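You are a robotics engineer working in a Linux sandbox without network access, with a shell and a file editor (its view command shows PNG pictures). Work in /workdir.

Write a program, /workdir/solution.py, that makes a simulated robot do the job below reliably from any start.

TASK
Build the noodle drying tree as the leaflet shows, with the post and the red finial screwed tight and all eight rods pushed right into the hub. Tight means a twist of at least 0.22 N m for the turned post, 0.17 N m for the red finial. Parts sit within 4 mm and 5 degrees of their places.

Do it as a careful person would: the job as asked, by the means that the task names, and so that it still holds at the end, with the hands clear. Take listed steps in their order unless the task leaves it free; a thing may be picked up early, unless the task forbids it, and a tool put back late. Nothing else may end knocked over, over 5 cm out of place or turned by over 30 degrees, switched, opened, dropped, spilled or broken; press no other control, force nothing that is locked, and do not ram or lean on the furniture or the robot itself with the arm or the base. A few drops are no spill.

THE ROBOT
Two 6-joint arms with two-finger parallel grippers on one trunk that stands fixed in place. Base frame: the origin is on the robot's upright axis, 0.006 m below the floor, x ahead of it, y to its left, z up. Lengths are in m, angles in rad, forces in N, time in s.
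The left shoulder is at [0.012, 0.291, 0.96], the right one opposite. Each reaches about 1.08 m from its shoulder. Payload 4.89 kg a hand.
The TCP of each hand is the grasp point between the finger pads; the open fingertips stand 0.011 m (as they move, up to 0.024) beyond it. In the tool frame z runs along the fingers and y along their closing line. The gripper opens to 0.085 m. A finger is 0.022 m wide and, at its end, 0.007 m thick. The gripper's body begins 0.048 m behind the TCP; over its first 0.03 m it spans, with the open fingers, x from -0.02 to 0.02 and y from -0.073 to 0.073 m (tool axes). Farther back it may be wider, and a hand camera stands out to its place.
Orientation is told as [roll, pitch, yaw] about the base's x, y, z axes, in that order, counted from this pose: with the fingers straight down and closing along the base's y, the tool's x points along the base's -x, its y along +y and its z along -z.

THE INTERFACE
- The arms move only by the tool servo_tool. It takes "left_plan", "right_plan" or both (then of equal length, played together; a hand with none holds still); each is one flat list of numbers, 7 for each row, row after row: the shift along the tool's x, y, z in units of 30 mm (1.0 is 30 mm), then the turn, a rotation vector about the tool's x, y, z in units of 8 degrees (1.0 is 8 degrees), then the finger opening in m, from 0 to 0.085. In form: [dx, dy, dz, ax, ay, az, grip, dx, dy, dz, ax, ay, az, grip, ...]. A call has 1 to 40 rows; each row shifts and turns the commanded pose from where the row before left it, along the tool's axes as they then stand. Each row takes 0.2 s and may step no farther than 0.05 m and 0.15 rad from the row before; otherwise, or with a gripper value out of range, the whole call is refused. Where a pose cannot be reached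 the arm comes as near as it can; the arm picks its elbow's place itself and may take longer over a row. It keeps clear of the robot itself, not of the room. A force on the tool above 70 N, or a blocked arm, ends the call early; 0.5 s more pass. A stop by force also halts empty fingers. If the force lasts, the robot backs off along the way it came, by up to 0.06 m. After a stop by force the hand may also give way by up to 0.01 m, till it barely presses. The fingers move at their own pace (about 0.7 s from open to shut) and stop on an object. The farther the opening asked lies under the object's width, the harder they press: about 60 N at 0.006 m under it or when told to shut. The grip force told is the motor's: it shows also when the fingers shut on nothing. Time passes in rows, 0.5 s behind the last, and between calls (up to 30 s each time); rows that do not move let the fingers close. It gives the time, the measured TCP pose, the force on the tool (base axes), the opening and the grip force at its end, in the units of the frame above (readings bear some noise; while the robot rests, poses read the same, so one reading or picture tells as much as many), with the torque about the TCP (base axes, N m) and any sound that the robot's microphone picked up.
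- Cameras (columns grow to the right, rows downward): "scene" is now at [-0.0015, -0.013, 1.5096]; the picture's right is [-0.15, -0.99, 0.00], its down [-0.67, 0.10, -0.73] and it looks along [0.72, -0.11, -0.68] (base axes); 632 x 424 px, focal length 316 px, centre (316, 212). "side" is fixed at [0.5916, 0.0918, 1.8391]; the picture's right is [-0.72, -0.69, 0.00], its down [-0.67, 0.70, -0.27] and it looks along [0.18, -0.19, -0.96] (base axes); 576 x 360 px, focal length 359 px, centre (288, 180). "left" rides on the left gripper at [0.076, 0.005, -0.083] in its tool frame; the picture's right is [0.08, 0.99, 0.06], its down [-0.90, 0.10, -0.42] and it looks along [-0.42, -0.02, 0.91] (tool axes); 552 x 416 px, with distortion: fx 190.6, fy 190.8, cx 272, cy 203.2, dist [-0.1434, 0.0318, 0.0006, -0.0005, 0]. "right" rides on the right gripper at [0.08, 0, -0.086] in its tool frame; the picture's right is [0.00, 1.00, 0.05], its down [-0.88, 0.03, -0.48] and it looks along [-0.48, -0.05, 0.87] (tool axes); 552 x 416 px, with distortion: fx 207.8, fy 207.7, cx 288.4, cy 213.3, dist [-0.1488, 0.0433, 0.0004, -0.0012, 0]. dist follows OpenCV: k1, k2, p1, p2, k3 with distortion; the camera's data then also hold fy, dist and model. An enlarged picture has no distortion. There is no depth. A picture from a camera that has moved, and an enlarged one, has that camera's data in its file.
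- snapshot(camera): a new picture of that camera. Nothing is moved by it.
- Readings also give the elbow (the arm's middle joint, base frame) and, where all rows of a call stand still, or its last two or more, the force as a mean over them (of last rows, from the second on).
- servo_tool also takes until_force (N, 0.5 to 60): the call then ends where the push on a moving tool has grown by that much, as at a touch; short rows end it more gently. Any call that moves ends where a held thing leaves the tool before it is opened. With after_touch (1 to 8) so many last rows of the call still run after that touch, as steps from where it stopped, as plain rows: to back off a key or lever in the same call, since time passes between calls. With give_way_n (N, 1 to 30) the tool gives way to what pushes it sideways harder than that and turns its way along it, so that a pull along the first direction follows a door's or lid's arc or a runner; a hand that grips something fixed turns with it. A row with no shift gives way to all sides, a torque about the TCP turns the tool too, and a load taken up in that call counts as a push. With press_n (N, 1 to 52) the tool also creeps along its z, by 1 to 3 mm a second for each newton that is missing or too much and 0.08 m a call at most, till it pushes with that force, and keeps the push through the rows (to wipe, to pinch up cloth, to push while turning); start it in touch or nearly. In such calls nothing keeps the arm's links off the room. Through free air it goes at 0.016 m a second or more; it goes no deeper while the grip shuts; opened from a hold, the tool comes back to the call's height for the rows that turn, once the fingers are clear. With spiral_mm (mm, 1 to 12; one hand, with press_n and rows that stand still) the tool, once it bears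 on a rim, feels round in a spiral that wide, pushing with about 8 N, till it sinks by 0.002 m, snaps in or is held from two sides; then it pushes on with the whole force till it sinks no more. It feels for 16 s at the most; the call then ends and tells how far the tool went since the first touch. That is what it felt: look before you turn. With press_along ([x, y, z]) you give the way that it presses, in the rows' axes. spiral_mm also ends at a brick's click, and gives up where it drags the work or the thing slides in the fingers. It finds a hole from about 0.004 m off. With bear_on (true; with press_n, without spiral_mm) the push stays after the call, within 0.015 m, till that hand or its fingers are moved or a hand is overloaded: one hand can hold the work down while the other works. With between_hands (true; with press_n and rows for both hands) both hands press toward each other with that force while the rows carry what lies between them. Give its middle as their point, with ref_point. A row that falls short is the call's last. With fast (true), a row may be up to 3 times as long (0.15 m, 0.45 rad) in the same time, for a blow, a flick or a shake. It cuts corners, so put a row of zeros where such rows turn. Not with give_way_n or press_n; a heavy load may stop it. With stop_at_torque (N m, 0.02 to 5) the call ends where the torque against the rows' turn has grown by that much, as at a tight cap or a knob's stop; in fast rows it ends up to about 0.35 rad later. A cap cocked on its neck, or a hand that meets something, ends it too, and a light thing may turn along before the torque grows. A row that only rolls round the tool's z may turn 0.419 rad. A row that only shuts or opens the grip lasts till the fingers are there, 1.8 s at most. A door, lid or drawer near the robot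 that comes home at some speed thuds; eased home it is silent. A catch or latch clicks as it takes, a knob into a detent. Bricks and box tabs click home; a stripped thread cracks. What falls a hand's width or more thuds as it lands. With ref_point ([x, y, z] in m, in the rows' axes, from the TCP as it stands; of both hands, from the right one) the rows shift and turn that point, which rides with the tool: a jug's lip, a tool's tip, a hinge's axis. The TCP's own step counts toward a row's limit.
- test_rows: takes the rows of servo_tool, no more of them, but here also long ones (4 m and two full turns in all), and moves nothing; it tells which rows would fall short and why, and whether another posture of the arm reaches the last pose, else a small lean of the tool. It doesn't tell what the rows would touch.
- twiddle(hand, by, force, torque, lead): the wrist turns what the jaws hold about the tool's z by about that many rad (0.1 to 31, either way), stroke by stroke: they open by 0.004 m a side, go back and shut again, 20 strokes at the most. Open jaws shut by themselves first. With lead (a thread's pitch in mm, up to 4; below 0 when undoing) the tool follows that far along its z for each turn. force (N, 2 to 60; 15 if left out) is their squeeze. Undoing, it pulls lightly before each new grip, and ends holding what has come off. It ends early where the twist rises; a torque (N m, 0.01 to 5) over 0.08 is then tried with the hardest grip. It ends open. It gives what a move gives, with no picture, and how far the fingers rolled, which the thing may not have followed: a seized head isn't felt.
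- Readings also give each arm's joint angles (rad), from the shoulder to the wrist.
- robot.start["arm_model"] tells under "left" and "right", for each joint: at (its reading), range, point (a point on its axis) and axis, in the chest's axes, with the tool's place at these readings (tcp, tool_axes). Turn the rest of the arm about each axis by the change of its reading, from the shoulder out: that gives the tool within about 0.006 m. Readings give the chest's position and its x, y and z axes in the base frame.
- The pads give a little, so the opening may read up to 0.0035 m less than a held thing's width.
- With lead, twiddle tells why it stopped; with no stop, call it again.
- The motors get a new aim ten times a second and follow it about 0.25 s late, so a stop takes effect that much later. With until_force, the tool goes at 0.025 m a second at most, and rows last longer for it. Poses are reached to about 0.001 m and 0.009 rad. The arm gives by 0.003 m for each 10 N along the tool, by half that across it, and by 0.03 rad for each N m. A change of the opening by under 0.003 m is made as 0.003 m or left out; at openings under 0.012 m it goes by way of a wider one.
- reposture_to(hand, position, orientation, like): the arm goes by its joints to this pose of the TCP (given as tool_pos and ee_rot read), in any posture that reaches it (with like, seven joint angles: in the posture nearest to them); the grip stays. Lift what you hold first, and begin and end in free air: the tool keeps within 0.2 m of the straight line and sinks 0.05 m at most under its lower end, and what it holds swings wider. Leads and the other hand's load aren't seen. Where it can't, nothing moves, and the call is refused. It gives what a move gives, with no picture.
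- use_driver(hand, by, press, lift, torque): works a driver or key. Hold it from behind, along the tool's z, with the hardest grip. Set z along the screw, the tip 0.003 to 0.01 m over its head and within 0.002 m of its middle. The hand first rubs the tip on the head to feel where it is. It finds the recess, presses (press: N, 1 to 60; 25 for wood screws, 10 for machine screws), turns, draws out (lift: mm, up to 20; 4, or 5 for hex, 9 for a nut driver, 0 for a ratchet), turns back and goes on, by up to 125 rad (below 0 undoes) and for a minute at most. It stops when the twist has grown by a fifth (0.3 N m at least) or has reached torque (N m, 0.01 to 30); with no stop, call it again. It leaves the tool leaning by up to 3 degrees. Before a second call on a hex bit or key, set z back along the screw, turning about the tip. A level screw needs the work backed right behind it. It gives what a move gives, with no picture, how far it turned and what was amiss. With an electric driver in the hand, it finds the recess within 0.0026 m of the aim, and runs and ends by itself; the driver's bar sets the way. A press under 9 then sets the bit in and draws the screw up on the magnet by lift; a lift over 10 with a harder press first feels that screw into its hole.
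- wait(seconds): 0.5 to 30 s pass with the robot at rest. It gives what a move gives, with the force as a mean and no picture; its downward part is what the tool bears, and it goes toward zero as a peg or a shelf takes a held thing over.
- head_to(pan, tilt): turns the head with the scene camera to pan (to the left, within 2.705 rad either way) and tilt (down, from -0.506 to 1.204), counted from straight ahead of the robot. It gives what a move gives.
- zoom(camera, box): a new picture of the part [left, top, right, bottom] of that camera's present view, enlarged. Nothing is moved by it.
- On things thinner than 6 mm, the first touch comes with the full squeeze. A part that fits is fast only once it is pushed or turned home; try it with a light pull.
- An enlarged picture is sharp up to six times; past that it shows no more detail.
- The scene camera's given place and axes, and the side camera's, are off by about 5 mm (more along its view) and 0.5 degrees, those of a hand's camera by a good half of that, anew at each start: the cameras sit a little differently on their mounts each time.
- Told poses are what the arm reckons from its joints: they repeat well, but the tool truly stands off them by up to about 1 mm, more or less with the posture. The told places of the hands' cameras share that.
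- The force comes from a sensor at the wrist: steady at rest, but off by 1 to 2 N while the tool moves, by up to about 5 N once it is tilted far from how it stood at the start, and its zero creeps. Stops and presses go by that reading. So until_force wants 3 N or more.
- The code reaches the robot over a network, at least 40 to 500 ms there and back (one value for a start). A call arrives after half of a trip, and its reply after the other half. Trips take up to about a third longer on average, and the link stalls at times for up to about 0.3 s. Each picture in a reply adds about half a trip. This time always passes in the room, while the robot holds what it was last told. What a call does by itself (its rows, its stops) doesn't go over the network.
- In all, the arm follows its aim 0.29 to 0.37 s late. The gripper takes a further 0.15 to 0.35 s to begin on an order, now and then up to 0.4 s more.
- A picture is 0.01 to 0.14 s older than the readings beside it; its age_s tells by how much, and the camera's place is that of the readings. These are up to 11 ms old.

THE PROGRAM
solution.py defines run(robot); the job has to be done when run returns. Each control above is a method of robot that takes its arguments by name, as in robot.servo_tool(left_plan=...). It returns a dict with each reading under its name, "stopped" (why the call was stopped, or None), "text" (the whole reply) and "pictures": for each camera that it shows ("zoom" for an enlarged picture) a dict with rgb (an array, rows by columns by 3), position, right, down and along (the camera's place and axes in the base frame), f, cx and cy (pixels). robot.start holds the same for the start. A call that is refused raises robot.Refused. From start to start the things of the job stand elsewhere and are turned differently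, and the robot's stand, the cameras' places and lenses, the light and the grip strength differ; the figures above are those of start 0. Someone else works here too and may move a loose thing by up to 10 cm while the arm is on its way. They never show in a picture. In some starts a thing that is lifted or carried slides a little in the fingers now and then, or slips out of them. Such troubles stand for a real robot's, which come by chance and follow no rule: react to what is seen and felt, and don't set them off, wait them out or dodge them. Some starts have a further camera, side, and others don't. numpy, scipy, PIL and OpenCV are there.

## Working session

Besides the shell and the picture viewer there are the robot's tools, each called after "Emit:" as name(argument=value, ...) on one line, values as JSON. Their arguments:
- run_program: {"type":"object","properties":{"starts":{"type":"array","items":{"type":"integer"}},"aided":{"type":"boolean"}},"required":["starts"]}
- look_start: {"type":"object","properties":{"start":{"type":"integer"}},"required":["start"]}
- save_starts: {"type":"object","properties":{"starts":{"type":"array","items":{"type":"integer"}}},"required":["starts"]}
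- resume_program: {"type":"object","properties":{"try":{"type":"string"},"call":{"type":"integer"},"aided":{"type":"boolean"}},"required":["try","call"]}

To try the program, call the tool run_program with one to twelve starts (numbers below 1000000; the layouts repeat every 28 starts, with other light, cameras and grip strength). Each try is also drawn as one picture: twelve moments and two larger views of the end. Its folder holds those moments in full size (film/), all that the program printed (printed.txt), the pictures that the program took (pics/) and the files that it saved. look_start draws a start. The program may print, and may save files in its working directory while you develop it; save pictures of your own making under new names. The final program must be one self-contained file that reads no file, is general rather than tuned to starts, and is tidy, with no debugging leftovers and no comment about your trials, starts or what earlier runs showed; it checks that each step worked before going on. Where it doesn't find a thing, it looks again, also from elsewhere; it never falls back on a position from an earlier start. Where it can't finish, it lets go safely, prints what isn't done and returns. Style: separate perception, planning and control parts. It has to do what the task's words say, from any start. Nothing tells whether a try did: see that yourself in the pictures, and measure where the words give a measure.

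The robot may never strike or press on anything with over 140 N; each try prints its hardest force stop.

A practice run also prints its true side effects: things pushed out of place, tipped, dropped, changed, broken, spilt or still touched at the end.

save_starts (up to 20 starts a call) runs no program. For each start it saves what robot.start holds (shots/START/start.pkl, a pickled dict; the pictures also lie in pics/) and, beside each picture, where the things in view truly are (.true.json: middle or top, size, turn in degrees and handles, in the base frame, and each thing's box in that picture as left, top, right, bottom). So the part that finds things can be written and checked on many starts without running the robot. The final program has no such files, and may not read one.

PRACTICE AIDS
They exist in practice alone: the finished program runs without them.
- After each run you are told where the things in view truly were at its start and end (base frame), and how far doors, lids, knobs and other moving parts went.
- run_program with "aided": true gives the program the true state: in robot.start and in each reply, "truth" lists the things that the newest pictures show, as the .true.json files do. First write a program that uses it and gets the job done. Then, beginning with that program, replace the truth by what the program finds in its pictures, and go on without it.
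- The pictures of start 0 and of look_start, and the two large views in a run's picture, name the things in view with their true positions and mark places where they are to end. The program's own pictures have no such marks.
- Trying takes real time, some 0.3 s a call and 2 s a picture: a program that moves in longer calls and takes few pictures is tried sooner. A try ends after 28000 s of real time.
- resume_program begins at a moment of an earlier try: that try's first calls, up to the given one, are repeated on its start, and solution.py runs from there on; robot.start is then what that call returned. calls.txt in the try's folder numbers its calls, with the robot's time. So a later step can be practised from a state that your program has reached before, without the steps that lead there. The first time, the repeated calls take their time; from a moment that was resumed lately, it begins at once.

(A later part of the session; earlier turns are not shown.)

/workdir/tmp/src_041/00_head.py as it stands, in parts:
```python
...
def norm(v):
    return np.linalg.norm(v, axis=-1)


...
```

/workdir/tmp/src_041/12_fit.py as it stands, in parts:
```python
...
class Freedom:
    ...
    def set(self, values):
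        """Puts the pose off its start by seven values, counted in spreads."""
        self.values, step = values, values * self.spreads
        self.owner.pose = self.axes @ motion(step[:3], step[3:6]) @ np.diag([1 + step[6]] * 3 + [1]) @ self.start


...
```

View /workdir/tmp/a.png

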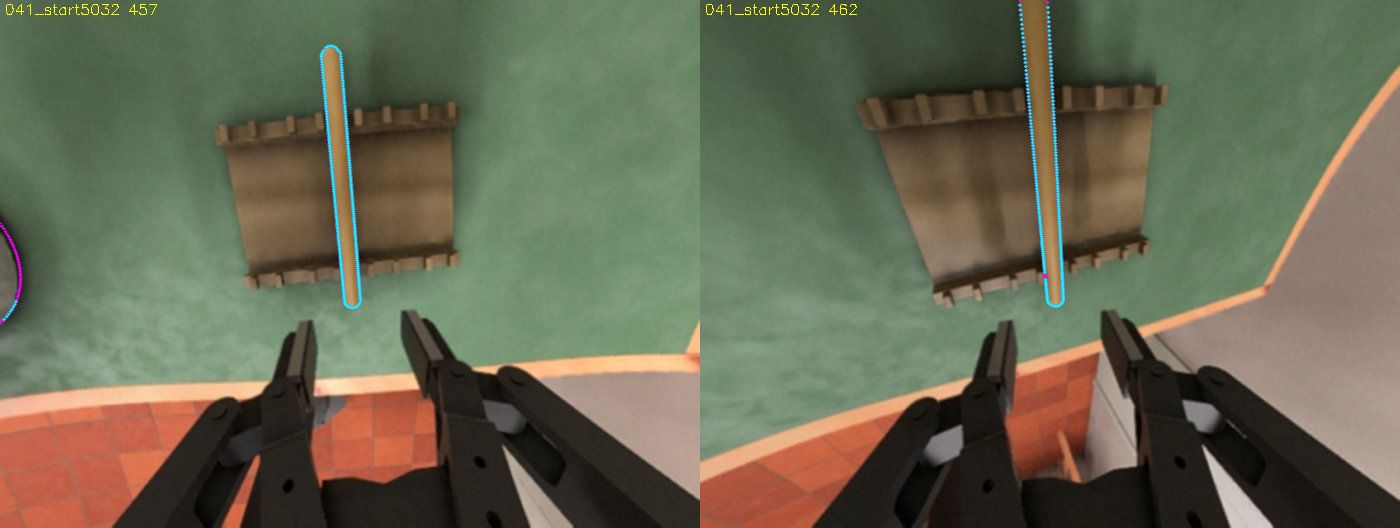

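```bash
cd /workdir && ./build.sh final && awk 'length>120' solution.py | head; grep -n "note(\|DBG\|truth\|open(\|pickle\|print(" solution.py; python3 -m pyflakes solution.py 2>&1 | head; cp -r src tmp/src_042; cat src/10_view.py src/14_search.py | grep -v '#DBG$'
```

```text
2118 solution.py
2114:            print(f"Stopped because {trouble}. Not done: {', '.join(title for title, _ in steps[index:])}.")
2117:        print("The noodle drying tree is built.")
python3.13: No module named pyflakes
# ======================================================================================
# Perception
# ======================================================================================

class Lens:
    """What is learnt about a camera: how it sits against its told pose, and how it shows white."""

    def __init__(self):
        self.pose, self.white = np.eye(4), np.ones(3)


class View:
    """One picture with its camera's model, the robot's tools and body (as balls) at that time, and the known parts."""

    def __init__(self, picture, lens, tools=None, balls=np.zeros((0, 4)), parts=()):
        self.lens, self.tools, self.balls, self.parts = lens, tools, balls, parts
        self.rgb = cv2.GaussianBlur((picture["rgb"] / lens.white).astype(np.float32), (0, 0), 0.7)
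        self.size = np.array(self.rgb.shape[1::-1])
        self.pose = frame(picture["position"], picture["along"], picture["right"])
        self.focal = np.array([picture["f"], picture.get("fy", picture["f"])])
        self.centre = np.array([picture["cx"], picture["cy"]]) - 0.5
        self.dist = picture.get("dist")

    @property
    def eye(self):
        return place(self.pose @ self.lens.pose)

    def to_pixels(self, flat):
        if self.dist is not None:
            k1, k2, p1, p2, k3 = self.dist
            x, y = flat[..., 0], flat[..., 1]
            r2 = np.minimum(x * x + y * y, 6.0)
            radial = 1 + r2 * (k1 + r2 * (k2 + r2 * k3))
            flat = np.stack([x * radial + 2 * p1 * x * y + p2 * (r2 + 2 * x * x),
                             y * radial + 2 * p2 * x * y + p1 * (r2 + 2 * y * y)], -1)
        return flat * self.focal + self.centre

    def project(self, points):
        local = apply(inverse(self.pose @ self.lens.pose), points)
        depth = local[..., 2:]
        return np.where(depth > 0.01, self.to_pixels(local[..., :2] / np.maximum(depth, 0.01)), -1e4)

    def frames(self, points):
        pixels = self.project(points)
        return np.all((pixels >= 2) & (pixels <= self.size - 3), -1)

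    def shows(self, points, owner=None):
        """Which of the points are in the picture and not behind the robot, nor behind a part other than their owner."""
        shown = self.frames(points) & ~behind_balls(points, self.eye, self.balls)
        for part in self.parts if owner else ():
            if part is not owner and not part.lost:
                inward = inverse(part.where(self.tools))
                shown &= ~part.shape.hides(apply(inward, points), apply(inward, self.eye))
        return shown

    def colours_at(self, points):
        return sample(self.rgb, self.project(points))

    @cached_property
    def table_tone(self):
        tone = np.log(self.rgb[::3, ::3].mean(-1) + 6)
        return np.average(tone, weights=likeness("green", self.rgb[::3, ::3]) + 1e-3)

    def evidence(self, colour, points):
        """How well the picture matches a material at these points, by hue and by brightness."""
        rgb = self.colours_at(points)
        tone = np.log(rgb.mean(-1) + 6) - self.table_tone
        limits = {"white": (0.0, 0.5), "beech": (-0.4, 0.6), "walnut": (0.4, -0.3)}.get(colour, (-1.0, -0.4))
        return likeness(colour, rgb) * ramp(tone, *limits)

    def bare_table(self):
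        """A mask of the pixels that show the table's even green."""
        logs = np.log(cv2.GaussianBlur(self.rgb, (0, 0), 0.7) + 6)
        hue = logs[..., :2] - logs[..., 1:]
        green = likeness("green", self.rgb) > 0.9
        usual = np.median(hue[green], 0) if green.any() else np.ones(2)
        tone = logs.mean(-1)
        uneven = np.abs(tone - (cv2.medianBlur(np.uint8(44 * tone), 9) + 0.5) / 44) > 0.07
        covered = np.uint8(uneven | (norm(hue - usual) > 0.5 * norm(usual)) | (np.abs(tone - self.table_tone) > 0.7))
        # Glass shows only as thin, broken edges: fill in what lies between such.
        thin = covered & ~cv2.dilate(cv2.erode(covered, np.ones((8, 8))), np.ones((15, 15)))
        return np.float32(1 - (covered | cv2.morphologyEx(thin, cv2.MORPH_CLOSE, np.ones((19, 19)))))


def commonest_hue(colours):
    """The commonest hue among colours, as the logarithms of its channels about their mean."""
    hues = np.log(colours + 6) - np.log(colours + 6).mean(-1, keepdims=True)
    close = norm(hues[:, None] - hues) < 0.05
    return hues[close[close.sum(1).argmax()]].mean(0)


def balance_white(view, table, foot=None):
    """Learns how a camera shows white: roughly from the table, and better from the marble foot unless that glares."""
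    spots = apply(table.pose, level_grid((-0.6, -0.6, 0), (0.6, 0.6), 0.04) * np.r_[table.half, 0])
    if not view.shows(spots).any():
        raise Trouble("the table is not in sight")
    cast = 0.7 * (commonest_hue(view.colours_at(spots)[view.shows(spots)] * view.lens.white) - Table.HUE)
    if foot is not None:
        marble = np.median(view.colours_at(apply(foot.pose, 0.5 * foot.shape.mesh[-2:-1]))[0], 0) * view.lens.white
        cast += np.mean(marble < 253) * (np.log(marble + 1) - cast)
    view.lens.white = np.exp(cast) / np.exp(cast).mean()


def behind_balls(points, eye, balls):
    """Which of the points lie behind, or nearly behind, one of the balls (x, y, z, radius)."""
    centres = balls[:, :3] - eye
    along = unit(points - eye) @ centres.T
    depth = np.clip(along, 0, norm(points - eye)[..., None])
    crossed = norm(centres) ** 2 + depth * (depth - 2 * along) < (1.1 * balls[:, 3] - 0.0005) ** 2
    return np.any(crossed & (norm(centres) > balls[:, 3] + 0.015), -1)


def sample(image, pixels):
    """Bilinear samples of an image at a two-dimensional array of pixel positions; zero outside."""
    return cv2.remap(image, np.clip(pixels, -10, 1e4).astype(np.float32), None, cv2.INTER_LINEAR)


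def likeness(colour, rgb):
    """How well pixels match the hue of a material, from 0 to 1."""
    red, green, blue = np.moveaxis(np.log(rgb + 6), -1, 0)
    redness, warmth = red - green, red - blue
    if colour == "green":
        return ramp(redness, -0.04, -0.12) * ramp(green - blue, -0.16, -0.08)
    if colour == "red":
        return ramp(redness, 0.35, 0.65)
    if colour in ("beech", "oak", "walnut"):
        return ramp(warmth, 0.05, 0.22) * ramp(redness, -0.04, 0.04) * ramp(redness, 0.85, 0.6)
    if colour == "white":
        return ramp(np.abs(redness), 0.22, 0.1) * ramp(np.abs(warmth), 0.4, 0.22) * ramp(green, 4.0, 4.6)
    return ramp(np.maximum(red, green), 5.5, 3.3)


def level_grid(low, high, cell):
    """Points of a level grid between two corners, at the height of the first."""
    x, y = np.meshgrid(np.arange(low[0], high[0], cell), np.arange(low[1], high[1], cell), indexing="ij")
    return np.stack([x, y, np.full_like(x, low[2])], -1)


def shadow(shape, pose, eye, cell):
    """A mask, centred on the part, of what it covers of the level plane through its middle."""
    rays = apply(pose, shape.mesh) - eye
    cast = (eye + rays * (pose[2, 3] - eye[2]) / np.minimum(rays[..., 2:], -0.02) - place(pose))[..., 1::-1] / cell
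    half = int(np.abs(cast).max()) + 5
    mask = np.zeros((2 * half + 1, 2 * half + 1), np.uint8)
    for band in np.concatenate([cast[:-1], cast[1:]], 1):
        cv2.fillConvexPoly(mask, cv2.convexHull(np.round(16 * (band + half)).astype(np.int32)), 1, shift=4)
    return mask


def resting_poses(shape, rests, most=1000):
    """For each way that the part can lie: its poses over the origin, at about so many distinct headings at most."""
    for tilt, height in rests:
        period = 2 * np.pi / (shape.kind.sides if tilt % 180 == 0 else 2 if shape.name == "rod" else 1)
        step = max(max(0.01, 0.4 * shape.radius * (tilt % 180 > 0)) / shape.extent, period / most)
        yaws = np.arange(0, period, step)
        yield motion(UP * height * shape.size / 1000, yaws[:, None] * UP) @ motion(turn=np.radians(tilt) * Y)


def guesses(shape, rests, view, table, centre, radius, count):
    """The likeliest resting poses of a part within `radius` of a spot, from patches of its colour."""
    cell, found = 0.003, []
    middle = np.r_[centre[:2], table.height]
    for poses in resting_poses(shape, rests):
        poses = motion(middle) @ poses
        grid = level_grid(place(poses[0]) - (radius + shape.extent) * (X + Y), middle + radius + shape.extent, cell)
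        evidence = view.evidence(shape.colour, grid).astype(np.float32)
        margin = np.minimum(table.margin(grid), table.margin(table.behind(grid, view.eye)))
        allowed = (margin > 0.012) & (norm(grid - place(poses[0])) < radius)
        scores = []
        for pose in poses:
            inside = shadow(shape, pose, view.eye, cell)
            around = cv2.dilate(inside, np.ones((5, 5), np.uint8)) - inside
            scores.append(cv2.filter2D(evidence, -1, np.float32(inside / inside.sum() - around / around.sum())))
        best = np.max(scores, 0) * allowed
        for i, j in np.argwhere((best == ndimage.maximum_filter(best, 11)) & (best > 0.15)):
            pose = poses[np.argmax([score[i, j] for score in scores])]
            found.append((best[i, j], motion(grid[i, j] - place(pose)) @ pose))
    return [pose for _, pose in sorted(found, key=lambda item: -item[0])[:count]]


def lying_freedom(part, shift=0.006, turn=0.08):
    return Freedom(part, [shift, shift, 0.0008], [0.005, 0.005, turn], motion(place(part.pose)))


def colour_share(part, view):
    """How much of the part's expected area has its colour; what is hidden counts half against it."""
    pose = part.where(view.tools)
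    rim, _ = part.shape.outline(apply(inverse(pose), view.eye), 60)
    inner = apply(pose, np.concatenate([rim * share for share in (0.3, 0.6, 0.8)]))
    shown = view.shows(inner, part)
    return np.average(view.evidence(part.shape.colour, inner[None])[0] * shown, weights=1 + shown)


def recognise(shape, rests, view, table, centre, radius, least=GOOD_MATCH):
    """The parts of this shape that lie near a spot, best match first; one may be there twice."""
    fitted = []
    for pose in guesses(shape, rests, view, table, centre, radius, 6):
        part = Part(shape, pose)
        match = fit([(part, view)], [lying_freedom(part)], 0.006)[0]
        if 0.35 < match < 0.8:
            match = fit_widely([(part, view)], lying_freedom(part))
        if match > least and colour_share(part, view) > 0.45 and view.frames(apply(part.pose, shape.mesh)).all():
            fitted.append((match, part))
    return [part for _, part in sorted(fitted, key=lambda item: -item[0])]


def fit_loose(part, eye, views, foot):
    """Fits a loose part that has been seen from one eye only. Returns its match.

    It most likely lies in one of its rests, on the table or on the foot. Else it leans on something:
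    about as it first seemed to, or any other way.
    """
    shape, seen, spot = part.shape, part.pose, place(part.pose)
    rising, sightings, fits = (eye - spot) / (eye - spot)[2], [(part, view) for view in views], []

    def enter(match, bonus):
        surface = apply(inverse(foot.pose) @ part.pose, shape.mesh)
        sunk = np.minimum(foot.shape.distance(surface), surface[..., 2] + foot.shape.half).min() < -0.004
        fits.append((match * (not sunk), bonus, part.pose))

    for pose, side in itertools.product(np.concatenate(list(resting_poses(shape, shape.kind.rests, 12))), (-1, 1)):
        centre = spot + (foot.pose[2, 3] + side * foot.shape.half + pose[2, 3] - spot[2]) * rising
        if (side > 0) == (norm((centre - place(foot.pose))[:2]) < foot.shape.radius):
            part.pose = motion(centre - place(pose), bearing(axis(seen)) * UP) @ pose
            freedom = Freedom(part, [0.005, 0.005, 0.0003], [0.005, 0.005, 0.2], motion(centre))
            enter(mean_match(fit(sightings, [freedom], 0.01)), 0.2)
    part.pose = seen
    enter(fit_widely(sightings, Freedom(part, [0.002, 0.002, 0.02], [0.15, 0.15, 0.03], frame(spot, rising, X))), 0.05)
    raised = max(motion(np.arange(-0.02, 0.05, 0.005)[:, None] * rising) @ seen,
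                 key=lambda pose: sum(colour_share(Part(shape, pose), view) for view in views))
    for direction in filter(any, itertools.product((0, 1, -1), repeat=3)):
        part.pose = raised @ frame(np.zeros(3), direction, X + 0.01 * Y)
        freedom = Freedom(part, 0.01, 0.3, part.pose)
        fit(sightings, [freedom], 0.012)
        enter(mean_match(fit(sightings, [freedom], 0.012)), 0.0)
    match, _, part.pose = max(fits, key=lambda item: item[0] + item[1])
    return match and mean_match(fit(sightings, [Freedom(view, 0.001, 0, view.pose) for view in views], 0.003))


def coincide(shape, pose, other, view):
    """Whether a part at this pose would be the same patch of the picture as another, known part."""
    known = other.where(view.tools)
    rays = apply(pose, np.linspace(-0.8, 0.8, 9)[:, None] * shape.half * UP) - view.eye
    spine = view.eye + rays * (known[2, 3] - view.eye[2]) / rays[:, 2:]
    inside = other.shape.distance(apply(inverse(known), spine)) < 0.002
    return inside.mean() > 0.5 and (other.shape.name != "foot" or shape.name == "foot")


class Table:
    """The green top: its height, its outline, and the other things that stand on it."""

    CELL, LAYER, TALLEST = 0.004, 0.008, 0.3
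    HUE = np.array([-0.13, 0.165, -0.035])  # roughly, in white light

    def __init__(self, height):
        self.height, self.space, self.tops = height, None, None
        self.pose, self.half, self.grid = motion((0.9, 0, height)), np.array([0.5, 1.0]), None

    def measure(self, view, height):
        self.height = height
        self.grid = level_grid((0.3, -1.2, height), (1.6, 1.2), self.CELL)
        green = ndimage.binary_opening(likeness("green", view.colours_at(self.grid)) > 0.5, iterations=2)
        labels, count = ndimage.label(green)
        if not count:
            raise Trouble("the table is not in sight")
        top = self.grid[labels == 1 + np.bincount(labels.ravel())[1:].argmax()]
        centre, sides, angle = cv2.minAreaRect(np.float32(top[:, :2]))
        self.pose, self.half = motion((*centre, height), np.radians(angle) * UP), np.array(sides) / 2
        self.grid = level_grid(top.min(0) - 0.1 * (X + Y), top.max(0) + 0.1, self.CELL)

    def margin(self, points):
        """How far points lie inside the table's edge."""
        return np.min(self.half - np.abs(apply(inverse(self.pose), points)[..., :2]), -1)

    def behind(self, points, eye):
        """Where the lines of sight through points meet the table's plane."""
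        return eye + (points - eye) * (self.height - eye[2]) / (points - eye)[..., 2:]

    def map_clutter(self, views, parts):
        """Finds where something other than the parts hides the green, and how tall it can be at most."""
        masks = [view.bare_table() for view in views]
        covered = self.margin(self.grid) > 0.025
        for view, mask in zip(views, masks):
            covered &= sample(mask, view.project(self.grid)) < 0.5
        racks = np.zeros_like(covered)
        for part in parts:
            distance = part.shape.distance(apply(inverse(part.pose), self.grid * (1, 1, 0) + part.pose[2, 3] * UP))
            if part.shape.name == "rod":
                racks |= covered & (distance < 0.045)
            else:
                covered &= distance > 0.02
        things = ndimage.binary_opening(covered & ~racks, np.ones((4, 4)))
        levels = np.arange(0.02, self.TALLEST, self.LAYER)
        columns = self.grid[things][:, None] + levels[:, None] * UP
        solid, witnesses = np.ones(columns.shape[:2], bool), 0
        for view, mask in zip(views, masks):
            solid &= sample(cv2.erode(mask, np.ones((5, 5))), view.project(columns)) < 0.5
            shown = np.stack([view.shows(layer) for layer in columns.swapaxes(0, 1)], 1)
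            witnesses += shown & (self.margin(self.behind(columns, view.eye)) > 0.02)
        solid &= (witnesses >= 2) | np.logical_and.accumulate(solid, 1)
        self.tops = racks * self.LAYER
        self.tops[things] = np.max(solid * levels, 1, initial=0.02) + self.LAYER
        self.slope_leaflet(things)
        self.tops = np.maximum(self.tops, ndimage.maximum_filter(self.tops * (self.tops > 0.1), 7))
        self.measure_space()

    def measure_space(self):
        """Tabulates the distance to the clutter; it is negative inside."""
        levels = np.arange(0, self.TALLEST + 0.15, self.LAYER)[:, None, None]
        filled = (levels <= self.tops) & (self.tops > 0)

        def distance_to(cells):
            flat = np.array([cv2.distanceTransform(np.uint8(~layer), cv2.DIST_L2, 0) for layer in cells])
            squares = (flat.clip(0, 1000) * self.CELL) ** 2
            return np.sqrt(np.dstack([np.min(squares + np.float32(levels - level) ** 2, 0) for level in levels]))

        self.space = distance_to(filled) - np.maximum(distance_to(~filled) - self.CELL, 0)

    def slope_leaflet(self, things):
        """The widest thing is the leaflet, a card that leans back by 30 degrees."""
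        labels, _ = ndimage.label(things)
        card = labels == 1 + np.bincount(labels.ravel(), minlength=2)[1:].argmax()
        if card.sum() * self.CELL ** 2 > 0.025:
            depth = self.grid[card] @ heading(wrap(bearing(axis(self.pose, 0)), np.pi / 2))
            self.tops[card] = np.minimum(self.tops[card], 1.8 * (depth - depth.min()))

    def distance(self, points):
        """How far points are from the table and from the clutter on it."""
        top = self.height + self.TALLEST * (self.space is None)
        distance = np.maximum(points[..., 2] - top, -0.03 - self.margin(points))
        if self.space is None:
            return distance
        cells = np.moveaxis((points - self.grid[0, 0]) / (self.CELL, self.CELL, self.LAYER), -1, 0)
        return np.minimum(distance, ndimage.map_coordinates(self.space, cells, order=1, mode="nearest"))
```

Emit:
run_program(starts=[146,147,148,149,150,151,153,154,155,156,157,158])

```text
start 146: the program ran to its end; ended at 1068 s after 467 calls; force stops 0; side effects: none; picture: runs/042_start146/film.png
truly, at the start (base frame, m): marble foot middle [0.674, 0.004, 0.747], turned -158.0 degrees; eight-sided hub middle [0.903, -0.089, 0.754], turned -175.0 degrees; drying rod middle [0.838, 0.359, 0.756], turned 100.0 degrees; drying rod middle [0.846, 0.316, 0.756], turned 100.0 degrees; drying rod middle [0.853, 0.275, 0.756], turned 100.0 degrees; drying rod middle [0.861, 0.23, 0.756], turned 100.0 degrees; drying rod middle [0.654, -0.31, 0.756], turned 112.0 degrees; drying rod middle [0.67, -0.35, 0.756], turned 112.0 degrees; drying rod middle [0.686, -0.389, 0.756], turned 112.0 degrees; drying rod middle [0.702, -0.429, 0.756], turned 112.0 degrees; turned post middle [0.947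, 0.028, 0.76], turned -125.0 degrees; red finial middle [0.719, -0.18, 0.747], turned -11.0 degrees; rod rest middle [0.678, -0.369, 0.745], turned -68.0 degrees; tonic water can middle [0.881, -0.342, 0.79], turned 138.0 degrees
truly, at the end (base frame, m): marble foot middle [0.674, 0.003, 0.747], turned -158.0 degrees; eight-sided hub middle [0.674, 0.003, 0.938], turned 163.0 degrees; drying rod middle [0.644, -0.096, 0.927], turned -17.0 degrees; drying rod middle [0.582, -0.046, 0.927], turned -61.0 degrees; drying rod middle [0.722, -0.089, 0.927], turned 27.0 degrees; drying rod middle [0.773, -0.028, 0.927], turned 73.0 degrees; drying rod middle [0.575, 0.033, 0.927], turned -107.0 degrees; drying rod middle [0.625, 0.094, 0.927], turned -152.0 degrees; drying rod middle [0.704, 0.102, 0.927], turned 163.0 degrees; drying rod middle [0.765, 0.052, 0.927], turned 118.0 degrees; turned post middle [0.674, 0.003, 0.861], turned 50.0 degrees; red finial middle [0.674, 0.003, 0.975], turned -33.0 degrees
The noodle drying tree is built.

start 147: the program ran to its end; ended at 1145 s after 482 calls; force stops 0; side effects: none; picture: runs/042_start147/film.png
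truly, at the start (base frame, m): marble foot middle [0.735, 0.192, 0.747], turned -83.0 degrees; eight-sided hub middle [0.9, -0.022, 0.754], turned 36.0 degrees; drying rod middle [0.731, 0.472, 0.756], turned 54.0 degrees; drying rod middle [0.707, 0.439, 0.756], turned 54.0 degrees; drying rod middle [0.68, 0.401, 0.756], turned 54.0 degrees; drying rod middle [0.656, 0.368, 0.756], turned 54.0 degrees; drying rod middle [0.731, -0.122, 0.756], turned -86.0 degrees; drying rod middle [0.733, -0.166, 0.756], turned 94.0 degrees; drying rod middle [0.736, -0.209, 0.756], turned 94.0 degrees; drying rod middle [0.739, -0.253, 0.756], turned -86.0 degrees; turned post middle [0.911, 0.479, 0.751], turned 110.0 degrees; red finial middle [0.745, 0.062, 0.747], turned 67.0 degrees; rod rest middle [0.734, -0.186, 0.745], turned -86.0 degrees; rod rest middle [0.694, 0.42, 0.745], turned -126.0 degrees; chick peas tin middle [0.545, 0.606, 0.786], turned 25.0 degrees; post block middle [0.864, 0.394, 0.744], turned -22.0 degrees
truly, at the end (base frame, m): marble foot middle [0.732, 0.193, 0.747], turned -89.0 degrees; eight-sided hub middle [0.732, 0.193, 0.937], turned 38.0 degrees; drying rod middle [0.814, 0.255, 0.926], turned 128.0 degrees; drying rod middle [0.745, 0.295, 0.926], turned 172.0 degrees; drying rod middle [0.65, 0.13, 0.926], turned 126.0 degrees; drying rod middle [0.795, 0.111, 0.926], turned -142.0 degrees; drying rod middle [0.834, 0.18, 0.926], turned 84.0 degrees; drying rod middle [0.669, 0.274, 0.926], turned -141.0 degrees; drying rod middle [0.63, 0.207, 0.926], turned -98.0 degrees; drying rod middle [0.719, 0.09, 0.926], turned 172.0 degrees; turned post middle [0.732, 0.193, 0.86], turned 61.0 degrees; red finial middle [0.732, 0.193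, 0.974], turned 41.0 degrees
The noodle drying tree is built.

start 148: the program ran to its end; ended at 1261 s after 624 calls; force stops 0; side effects: none; picture: runs/042_start148/film.png
truly, at the start (base frame, m): marble foot middle [0.864, 0.052, 0.75], turned -84.0 degrees; eight-sided hub middle [1.045, -0.029, 0.758], turned -123.0 degrees; drying rod middle [0.82, 0.466, 0.76], turned 52.0 degrees; drying rod middle [0.792, 0.429, 0.76], turned 52.0 degrees; drying rod middle [0.763, 0.393, 0.76], turned 52.0 degrees; drying rod middle [0.737, 0.358, 0.76], turned 52.0 degrees; drying rod middle [0.936, -0.232, 0.76], turned 74.0 degrees; drying rod middle [0.923, -0.277, 0.76], turned 74.0 degrees; drying rod middle [0.911, -0.319, 0.76], turned 74.0 degrees; drying rod middle [0.897, -0.366, 0.76], turned 74.0 degrees; turned post middle [1.072, 0.25, 0.754], turned -92.0 degrees; red finial middle [0.961, -0.092, 0.75], turned 168.0 degrees; rod rest middle [0.778, 0.412, 0.748], turned -128.0 degrees; post block middle [0.972, 0.259, 0.747], turned -80.0 degrees
truly, at the end (base frame, m): marble foot middle [0.864, 0.052, 0.75], turned -84.0 degrees; eight-sided hub middle [0.865, 0.052, 0.953], turned 110.0 degrees; drying rod middle [0.911, 0.151, 0.941], turned 155.0 degrees; drying rod middle [0.968, 0.089, 0.941], turned 110.0 degrees; drying rod middle [0.901, -0.052, 0.941], turned 20.0 degrees; drying rod middle [0.964, 0.005, 0.941], turned -114.0 degrees; drying rod middle [0.828, 0.155, 0.941], turned -160.0 degrees; drying rod middle [0.766, 0.099, 0.94], turned -116.0 degrees; drying rod middle [0.762, 0.014, 0.941], turned -72.0 degrees; drying rod middle [0.817, -0.047, 0.941], turned -26.0 degrees; turned post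 middle [0.864, 0.052, 0.871], turned 6.0 degrees; red finial middle [0.864, 0.052, 0.992], turned -143.0 degrees
The noodle drying tree is built.

start 149: the program ran to its end; ended at 1079 s after 457 calls; force stops 0; side effects: none; picture: runs/042_start149/film.png
truly, at the start (base frame, m): marble foot middle [0.698, 0.028, 0.763], turned -74.0 degrees; eight-sided hub middle [0.884, -0.1, 0.77], turned 15.0 degrees; drying rod middle [0.756, 0.484, 0.772], turned 84.0 degrees; drying rod middle [0.751, 0.438, 0.772], turned 84.0 degrees; drying rod middle [0.746, 0.392, 0.772], turned 84.0 degrees; drying rod middle [0.741, 0.346, 0.772], turned 84.0 degrees; drying rod middle [0.859, -0.216, 0.772], turned 63.0 degrees; drying rod middle [0.838, -0.257, 0.772], turned 63.0 degrees; drying rod middle [0.818, -0.299, 0.772], turned 63.0 degrees; drying rod middle [0.797, -0.34, 0.772], turned 63.0 degrees; turned post middle [0.947, 0.22, 0.767], turned -86.0 degrees; red finial middle [0.765, -0.138, 0.763], turned 95.0 degrees; rod rest middle [0.828, -0.277, 0.76], turned -117.0 degrees; rod rest middle [0.749, 0.417, 0.76], turned -96.0 degrees
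truly, at the end (base frame, m): marble foot middle [0.698, 0.028, 0.763], turned -74.0 degrees; eight-sided hub middle [0.697, 0.028, 0.965], turned -35.0 degrees; drying rod middle [0.633, -0.061, 0.953], turned -36.0 degrees; drying rod middle [0.589, 0.01, 0.953], turned -80.0 degrees; drying rod middle [0.761, 0.117, 0.953], turned 145.0 degrees; drying rod middle [0.679, 0.136, 0.953], turned -170.0 degrees; drying rod middle [0.806, 0.046, 0.953], turned -82.0 degrees; drying rod middle [0.787, -0.036, 0.953], turned 55.0 degrees; drying rod middle [0.716, -0.08, 0.953], turned 10.0 degrees; drying rod middle [0.608, 0.091, 0.953], turned -125.0 degrees; turned post middle [0.698, 0.028, 0.883], turned 114.0 degrees; red finial middle [0.698, 0.028, 1.004], turned 60.0 degrees
The noodle drying tree is built.

start 150: the program ran to its end; ended at 990 s after 450 calls; force stops 0; side effects: none; picture: runs/042_start150/film.png
truly, at the start (base frame, m): marble foot middle [0.738, 0.077, 0.75], turned -173.0 degrees; eight-sided hub middle [0.906, -0.092, 0.757], turned -5.0 degrees; drying rod middle [0.924, 0.387, 0.758], turned 49.0 degrees; drying rod middle [0.897, 0.357, 0.758], turned 49.0 degrees; drying rod middle [0.869, 0.325, 0.758], turned 49.0 degrees; drying rod middle [0.839, 0.291, 0.758], turned 49.0 degrees; drying rod middle [0.79, -0.23, 0.758], turned 84.0 degrees; drying rod middle [0.785, -0.275, 0.758], turned 84.0 degrees; drying rod middle [0.781, -0.315, 0.758], turned 84.0 degrees; drying rod middle [0.788, -0.341, 0.758], turned 84.0 degrees; turned post middle [0.985, 0.055, 0.754], turned 14.0 degrees; red finial middle [0.782, -0.127, 0.75], turned 8.0 degrees; rod rest middle [0.783, -0.295, 0.747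], turned -96.0 degrees
truly, at the end (base frame, m): marble foot middle [0.738, 0.077, 0.75], turned -173.0 degrees; eight-sided hub middle [0.739, 0.078, 0.936], turned 20.0 degrees; drying rod middle [0.831, 0.035, 0.925], turned 66.0 degrees; drying rod middle [0.704, 0.173, 0.925], turned 21.0 degrees; drying rod middle [0.78, 0.17, 0.925], turned -23.0 degrees; drying rod middle [0.834, 0.113, 0.925], turned -70.0 degrees; drying rod middle [0.773, -0.017, 0.925], turned 19.0 degrees; drying rod middle [0.697, -0.014, 0.925], turned -24.0 degrees; drying rod middle [0.647, 0.12, 0.925], turned -116.0 degrees; drying rod middle [0.644, 0.042, 0.926], turned -70.0 degrees; turned post middle [0.738, 0.077, 0.861], turned -110.0 degrees; red finial middle [0.738, 0.077, 0.972], turned 12.0 degrees
The noodle drying tree is built.

start 151: the program ran to its end; ended at 1426 s after 627 calls; force stops 0; side effects: none; picture: runs/042_start151/film.png
truly, at the start (base frame, m): marble foot middle [0.914, -0.233, 0.761], turned -115.0 degrees; eight-sided hub middle [0.945, -0.395, 0.769], turned -59.0 degrees; drying rod middle [0.922, 0.204, 0.77], turned 74.0 degrees; drying rod middle [0.91, 0.161, 0.77], turned 74.0 degrees; drying rod middle [0.898, 0.121, 0.77], turned 74.0 degrees; drying rod middle [0.885, 0.076, 0.77], turned 74.0 degrees; drying rod middle [0.77, -0.524, 0.77], turned 65.0 degrees; drying rod middle [0.752, -0.564, 0.77], turned 65.0 degrees; drying rod middle [0.733, -0.605, 0.77], turned 65.0 degrees; drying rod middle [0.715, -0.645, 0.77], turned -115.0 degrees; turned post middle [1.05, -0.081, 0.765], turned 80.0 degrees; red finial middle [0.736, -0.24, 0.761], turned -90.0 degrees; tonic water can middle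 [0.599, -0.432, 0.804], turned -39.0 degrees; rod rest middle [0.743, -0.583, 0.759], turned -115.0 degrees; rod rest middle [0.904, 0.141, 0.759], turned -106.0 degrees; post block middle [0.951, -0.037, 0.787], turned -61.0 degrees
truly, at the end (base frame, m): marble foot middle [0.914, -0.233, 0.761], turned -115.0 degrees; eight-sided hub middle [0.915, -0.234, 0.956], turned 1.0 degrees; drying rod middle [0.839, -0.16, 0.945], turned 44.0 degrees; drying rod middle [0.809, -0.237, 0.944], turned -89.0 degrees; drying rod middle [0.842, -0.31, 0.944], turned -42.0 degrees; drying rod middle [0.917, -0.34, 0.945], turned 2.0 degrees; drying rod middle [0.99, -0.308, 0.944], turned 46.0 degrees; drying rod middle [0.914, -0.128, 0.944], turned 180.0 degrees; drying rod middle [0.99, -0.158, 0.944], turned 135.0 degrees; drying rod middle [1.021, -0.232, 0.944], turned -90.0 degrees; turned post middle [0.914, -0.233, 0.877], turned 12.0 degrees; red finial middle [0.914, -0.233, 0.993], turned -71.0 degrees; tonic water can middle [0.599, -0.432, 0.804], turned -39.0 degrees
The noodle drying tree is built.

start 153: the program ran to its end; ended at 1134 s after 477 calls; force stops 0; side effects: none; picture: runs/042_start153/film.png
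truly, at the start (base frame, m): marble foot middle [0.859, 0.288, 0.762], turned 114.0 degrees; eight-sided hub middle [0.947, 0.043, 0.77], turned -151.0 degrees; drying rod middle [0.753, 0.708, 0.772], turned 68.0 degrees; drying rod middle [0.736, 0.666, 0.772], turned 68.0 degrees; drying rod middle [0.718, 0.624, 0.772], turned 68.0 degrees; drying rod middle [0.702, 0.584, 0.772], turned 68.0 degrees; drying rod middle [0.728, 0.03, 0.772], turned 93.0 degrees; drying rod middle [0.73, -0.015, 0.772], turned 93.0 degrees; drying rod middle [0.732, -0.058, 0.772], turned 93.0 degrees; drying rod middle [0.735, -0.106, 0.772], turned -87.0 degrees; turned post middle [0.886, 0.433, 0.766], turned -152.0 degrees; red finial middle [0.819, 0.134, 0.762], turned -43.0 degrees; post block middle [0.816, 0.478, 0.759], turned -58.0 degrees; table salt box middle [0.654, 0.171, 0.807], turned 41.0 degrees; rod rest middle [0.731, -0.037, 0.76], turned -87.0 degrees; rod rest middle [0.727, 0.646, 0.76], turned -112.0 degrees
truly, at the end (base frame, m): marble foot middle [0.859, 0.288, 0.762], turned 114.0 degrees; eight-sided hub middle [0.859, 0.288, 0.961], turned 76.0 degrees; drying rod middle [0.804, 0.381, 0.949], turned 30.0 degrees; drying rod middle [0.884, 0.393, 0.949], turned 166.0 degrees; drying rod middle [0.951, 0.343, 0.949], turned -59.0 degrees; drying rod middle [0.964, 0.263, 0.949], turned 76.0 degrees; drying rod middle [0.834, 0.184, 0.949], turned -14.0 degrees; drying rod middle [0.914, 0.196, 0.95], turned 34.0 degrees; drying rod middle [0.767, 0.233, 0.95], turned -59.0 degrees; drying rod middle [0.755, 0.316, 0.949], turned 75.0 degrees; turned post middle [0.859, 0.288, 0.881], turned -160.0 degrees; red finial middle [0.859, 0.288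, 0.999], turned 164.0 degrees
The noodle drying tree is built.

start 154: the program ran to its end; ended at 1105 s after 488 calls; force stops 0; side effects: none; picture: runs/042_start154/film.png
truly, at the start (base frame, m): 
truly, at the end (base frame, m): marble foot middle [0.821, -0.042, 0.764], turned -110.0 degrees; eight-sided hub middle [0.821, -0.041, 0.948], turned -67.0 degrees; drying rod middle [0.913, -0.002, 0.938], turned 114.0 degrees; drying rod middle [0.859, 0.051, 0.938], turned 158.0 degrees; drying rod middle [0.781, 0.05, 0.937], turned -156.0 degrees; drying rod middle [0.729, -0.081, 0.937], turned -67.0 degrees; drying rod middle [0.783, -0.134, 0.937], turned -22.0 degrees; drying rod middle [0.728, -0.004, 0.937], turned -112.0 degrees; drying rod middle [0.86, -0.133, 0.937], turned 23.0 degrees; drying rod middle [0.914, -0.078, 0.937], turned 68.0 degrees; turned post middle [0.821, -0.042, 0.874], turned 96.0 degrees; red finial middle [0.821, -0.042, 0.984], turned -147.0 degrees
The noodle drying tree is built.

start 155: the program ran to its end; ended at 1112 s after 498 calls; force stops 0; side effects: none; picture: runs/042_start155/film.png
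truly, at the start (base frame, m): marble foot middle [0.802, 0.226, 0.751], turned -59.0 degrees; eight-sided hub middle [0.914, 0.032, 0.758], turned -160.0 degrees; drying rod middle [0.646, 0.562, 0.76], turned 97.0 degrees; drying rod middle [0.659, 0.498, 0.76], turned 97.0 degrees; drying rod middle [0.665, 0.453, 0.76], turned 97.0 degrees; drying rod middle [0.671, 0.408, 0.76], turned 97.0 degrees; drying rod middle [0.889, -0.089, 0.76], turned 82.0 degrees; drying rod middle [0.882, -0.133, 0.76], turned 82.0 degrees; drying rod middle [0.876, -0.178, 0.76], turned 82.0 degrees; drying rod middle [0.87, -0.223, 0.76], turned 82.0 degrees; turned post middle [0.968, 0.404, 0.755], turned 107.0 degrees; red finial middle [0.806, 0.028, 0.751], turned -44.0 degrees; rod rest middle [0.879, -0.155, 0.748], turned -98.0 degrees; rod rest middle [0.662, 0.477, 0.748], turned -83.0 degrees
truly, at the end (base frame, m): marble foot middle [0.802, 0.226, 0.751], turned -59.0 degrees; eight-sided hub middle [0.802, 0.226, 0.949], turned 124.0 degrees; drying rod middle [0.891, 0.287, 0.937], turned 125.0 degrees; drying rod middle [0.907, 0.206, 0.938], turned 80.0 degrees; drying rod middle [0.862, 0.137, 0.937], turned 35.0 degrees; drying rod middle [0.741, 0.315, 0.937], turned -145.0 degrees; drying rod middle [0.713, 0.165, 0.937], turned -56.0 degrees; drying rod middle [0.782, 0.121, 0.938], turned -10.0 degrees; drying rod middle [0.696, 0.247, 0.938], turned -102.0 degrees; drying rod middle [0.823, 0.332, 0.937], turned 170.0 degrees; turned post middle [0.802, 0.226, 0.869], turned 19.0 degrees; red finial middle [0.802, 0.226, 0.987], turned -157.0 degrees
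The noodle drying tree is built.

start 156: the program ran to its end; ended at 1147 s after 478 calls; force stops 0; side effects: none; picture: runs/042_start156/film.png
truly, at the start (base frame, m): marble foot middle [0.774, 0.184, 0.762], turned -60.0 degrees; eight-sided hub middle [0.925, -0.012, 0.769], turned -100.0 degrees; drying rod middle [0.664, 0.636, 0.771], turned 89.0 degrees; drying rod middle [0.663, 0.591, 0.771], turned 89.0 degrees; drying rod middle [0.663, 0.545, 0.771], turned 89.0 degrees; drying rod middle [0.655, 0.5, 0.771], turned 89.0 degrees; drying rod middle [0.803, -0.135, 0.771], turned 88.0 degrees; drying rod middle [0.806, -0.161, 0.771], turned 89.0 degrees; drying rod middle [0.805, -0.207, 0.771], turned 89.0 degrees; drying rod middle [0.805, -0.253, 0.771], turned 89.0 degrees; turned post middle [0.711, 0.339, 0.765], turned 76.0 degrees; red finial middle [0.786, -0.03, 0.762], turned -101.0 degrees; rod rest middle [0.806, -0.183, 0.759], turned -91.0 degrees; post block middle [0.763, 0.395, 0.759], turned -21.0 degrees; rod rest middle [0.663, 0.569, 0.759], turned -91.0 degrees
truly, at the end (base frame, m): marble foot middle [0.773, 0.184, 0.762], turned -60.0 degrees; eight-sided hub middle [0.773, 0.183, 0.962], turned -119.0 degrees; drying rod middle [0.743, 0.287, 0.95], turned -163.0 degrees; drying rod middle [0.669, 0.154, 0.95], turned -74.0 degrees; drying rod middle [0.804, 0.08, 0.95], turned 17.0 degrees; drying rod middle [0.721, 0.088, 0.95], turned -28.0 degrees; drying rod middle [0.824, 0.279, 0.95], turned 152.0 degrees; drying rod middle [0.877, 0.214, 0.95], turned 107.0 degrees; drying rod middle [0.868, 0.132, 0.95], turned 62.0 degrees; drying rod middle [0.678, 0.235, 0.95], turned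 -117.0 degrees; turned post middle [0.773, 0.184, 0.881], turned -59.0 degrees; red finial middle [0.773, 0.184, 1.0], turned -157.0 degrees
The noodle drying tree is built.

start 157: the program ran to its end; ended at 941 s after 421 calls; force stops 0; side effects: none; picture: runs/042_start157/film.png
truly, at the start (base frame, m): marble foot middle [0.76, 0.262, 0.754], turned 16.0 degrees; eight-sided hub middle [0.95, 0.092, 0.761], turned 63.0 degrees; drying rod middle [0.777, 0.623, 0.763], turned 91.0 degrees; drying rod middle [0.778, 0.578, 0.763], turned 91.0 degrees; drying rod middle [0.779, 0.533, 0.763], turned 91.0 degrees; drying rod middle [0.779, 0.488, 0.763], turned 91.0 degrees; drying rod middle [0.714, -0.13, 0.763], turned 91.0 degrees; drying rod middle [0.73, -0.157, 0.763], turned 91.0 degrees; drying rod middle [0.731, -0.202, 0.763], turned 91.0 degrees; drying rod middle [0.731, -0.247, 0.763], turned 91.0 degrees; turned post middle [0.937, 0.271, 0.758], turned 38.0 degrees; red finial middle [0.788, 0.11, 0.754], turned -74.0 degrees; rod rest middle [0.778, 0.557, 0.752], turned -89.0 degrees; rod rest middle [0.73, -0.178, 0.752], turned -89.0 degrees; potato masher middle [0.951, 0.53, 0.873], turned -164.0 degrees; post block middle [0.933, 0.37, 0.751], turned -89.0 degrees
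truly, at the end (base frame, m): marble foot middle [0.762, 0.264, 0.754], turned 17.0 degrees; eight-sided hub middle [0.762, 0.264, 0.951], turned 68.0 degrees; drying rod middle [0.805, 0.167, 0.939], turned 24.0 degrees; drying rod middle [0.861, 0.224, 0.939], turned 68.0 degrees; drying rod middle [0.802, 0.363, 0.939], turned 158.0 degrees; drying rod middle [0.86, 0.307, 0.939], turned 114.0 degrees; drying rod middle [0.663, 0.304, 0.94], turned -112.0 degrees; drying rod middle [0.664, 0.223, 0.94], turned -67.0 degrees; drying rod middle [0.723, 0.165, 0.939], turned -21.0 degrees; drying rod middle [0.719, 0.362, 0.94], turned -156.0 degrees; turned post middle [0.762, 0.264, 0.871], turned -88.0 degrees; red finial middle [0.762, 0.264, 0.989], turned -117.0 degrees
The noodle drying tree is built.

start 158: the program ran to its end; ended at 1028 s after 446 calls; force stops 0; side effects: none; picture: runs/042_start158/film.png
truly, at the start (base frame, m): marble foot middle [0.751, 0.187, 0.756], turned -160.0 degrees; eight-sided hub middle [0.89, -0.052, 0.764], turned -85.0 degrees; drying rod middle [0.826, 0.534, 0.765], turned 89.0 degrees; drying rod middle [0.825, 0.487, 0.765], turned 89.0 degrees; drying rod middle [0.825, 0.444, 0.765], turned 89.0 degrees; drying rod middle [0.824, 0.397, 0.765], turned 89.0 degrees; drying rod middle [0.744, -0.154, 0.765], turned -77.0 degrees; drying rod middle [0.754, -0.198, 0.765], turned 103.0 degrees; drying rod middle [0.764, -0.244, 0.765], turned 103.0 degrees; drying rod middle [0.774, -0.286, 0.765], turned 103.0 degrees; turned post middle [0.995, 0.294, 0.76], turned 90.0 degrees; red finial middle [0.685, -0.045, 0.756], turned -140.0 degrees; rod rest middle [0.759, -0.221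, 0.754], turned -77.0 degrees; caster sugar pack middle [0.817, -0.462, 0.826], turned 1.0 degrees; rod rest middle [0.825, 0.466, 0.754], turned -91.0 degrees
truly, at the end (base frame, m): marble foot middle [0.751, 0.187, 0.756], turned -160.0 degrees; eight-sided hub middle [0.75, 0.188, 0.953], turned -84.0 degrees; drying rod middle [0.684, 0.105, 0.941], turned -39.0 degrees; drying rod middle [0.667, 0.254, 0.941], turned -129.0 degrees; drying rod middle [0.817, 0.27, 0.941], turned 141.0 degrees; drying rod middle [0.739, 0.293, 0.941], turned -174.0 degrees; drying rod middle [0.762, 0.082, 0.941], turned -173.0 degrees; drying rod middle [0.856, 0.198, 0.941], turned 96.0 degrees; drying rod middle [0.645, 0.175, 0.941], turned -83.0 degrees; drying rod middle [0.834, 0.121, 0.941], turned 51.0 degrees; turned post middle [0.751, 0.187, 0.873], turned -8.0 degrees; red finial middle [0.751, 0.187, 0.991], turned -73.0 degrees
The noodle drying tree is built.
```

```bash
cd /workdir && ls runs/042_start146 runs/042_start146/film | head -30; sed -n 100,104p runs/042_start146/calls.txt | cut -c1-300; ls runs/042_start146/pics | tail -3
cat > tmp/chk.py <<'E'
import numpy as np
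D={146:([.674,.003,.938],163,[(.644,-.096,-17),(.582,-.046,-61),(.722,-.089,27),(.773,-.028,73),(.575,.033,-107),(.625,.094,-152),(.704,.102,163),(.765,.052,118)],.747),
147:([.732,.193,.937],38,[(.814,.255,128),(.745,.295,172),(.65,.13,126),(.795,.111,-142),(.834,.18,84),(.669,.274,-141),(.63,.207,-98),(.719,.09,172)],.747),
148:([.865,.052,.953],110,[(.911,.151,155),(.968,.089,110),(.901,-.052,20),(.964,.005,-114),(.828,.155,-160),(.766,.099,-116),(.762,.014,-72),(.817,-.047,-26)],.75),
149:([.697,.028,.965],-35,[(.633,-.061,-36),(.589,.01,-80),(.761,.117,145),(.679,.136,-170),(.806,.046,-82),(.787,-.036,55),(.716,-.08,10),(.608,.091,-125)],.763),
150:([.739,.078,.936],20,[(.831,.035,66),(.704,.173,21),(.78,.17,-23),(.834,.113,-70),(.773,-.017,19),(.697,-.014,-24),(.647,.12,-116),(.644,.042,-70)],.75),
151:([.915,-.234,.956],1,[(.839,-.16,44),(.809,-.237,-89),(.842,-.31,-42),(.917,-.34,2),(.99,-.308,46),(.914,-.128,180),(.99,-.158,135),(1.021,-.232,-90)],.761),
153:([.859,.288,.961],76,[(.804,.381,30),(.884,.393,166),(.951,.343,-59),(.964,.263,76),(.834,.184,-14),(.914,.196,34),(.767,.233,-59),(.755,.316,75)],.762),
154:([.821,-.041,.948],-67,[(.913,-.002,114),(.859,.051,158),(.781,.05,-156),(.729,-.081,-67),(.783,-.134,-22),(.728,-.004,-112),(.86,-.133,23),(.914,-.078,68)],.764),
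155:([.802,.226,.949],124,[(.891,.287,125),(.907,.206,80),(.862,.137,35),(.741,.315,-145),(.713,.165,-56),(.782,.121,-10),(.696,.247,-102),(.823,.332,170)],.751),
156:([.773,.183,.962],-119,[(.743,.287,-163),(.669,.154,-74),(.804,.08,17),(.721,.088,-28),(.824,.279,152),(.877,.214,107),(.868,.132,62),(.678,.235,-117)],.762),
157:([.762,.264,.951],68,[(.805,.167,24),(.861,.224,68),(.802,.363,158),(.86,.307,114),(.663,.304,-112),(.664,.223,-67),(.723,.165,-21),(.719,.362,-156)],.754),
158:([.75,.188,.953],-84,[(.684,.105,-39),(.667,.254,-129),(.817,.27,141),(.739,.293,-174),(.762,.082,-173),(.856,.198,96),(.645,.175,-83),(.834,.121,51)],.756)}
for n,(h,yaw,R,fz) in D.items():
    s=(h[2]-fz)/.1918; R=np.array(R); d=R[:,:2]-h[:2]; k=np.round((np.degrees(np.arctan2(d[:,1],d[:,0]))-yaw)/45); a=np.radians(yaw+45*k)
    e=np.linalg.norm(d-.1035*s*np.c_[np.cos(a),np.sin(a)],axis=1)*1000
    print(n,'s %.3f'%s,'holes',len(set(k%8)),'worst level error %.1f mm'%e.max(),'with droop %.1f'%np.hypot(e.max(),2.4*s),'worst angle',np.abs((R[:,2]-yaw+22.5)%45-22.5).max())
E
python3 tmp/chk.py
```

```text
runs/042_start146:
calls.txt
film
film.png
pics
printed.txt
solution.py

runs/042_start146/film:
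00_0s.png
01_28s.png
02_64s.png
03_108s.png
04_140s.png
05_236s.png
06_335s.png
07_527s.png
08_624s.png
09_749s.png
10_931s.png
11_1068s.png
100 175.6 s servo_tool
101 177.6 s servo_tool
102 187.0 s servo_tool
103 190.1 s servo_tool
104 198.7 s servo_tool
516_zoom.png
518_zoom.json
518_zoom.png
146 s 0.996 holes 8 worst level error 1.2 mm with droop 2.7 worst angle 1.0
147 s 0.991 holes 8 worst level error 1.6 mm with droop 2.9 worst angle 2.0
148 s 1.058 holes 8 worst level error 1.8 mm with droop 3.1 worst angle 2.0
149 s 1.053 holes 8 worst level error 1.9 mm with droop 3.2 worst angle 2.0
150 s 0.970 holes 8 worst level error 1.8 mm with droop 2.9 worst angle 2.0
151 s 1.017 holes 8 worst level error 1.9 mm with droop 3.1 worst angle 2.0
153 s 1.038 holes 8 worst level error 2.0 mm with droop 3.2 worst angle 3.0
154 s 0.959 holes 8 worst level error 1.3 mm with droop 2.7 worst angle 1.0
155 s 1.032 holes 8 worst level error 1.3 mm with droop 2.8 worst angle 1.0
156 s 1.043 holes 8 worst level error 2.1 mm with droop 3.3 worst angle 2.0
157 s 1.027 holes 8 worst level error 1.7 mm with droop 3.0 worst angle 1.0
158 s 1.027 holes 8 worst level error 2.0 mm with droop 3.2 worst angle 1.0
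```

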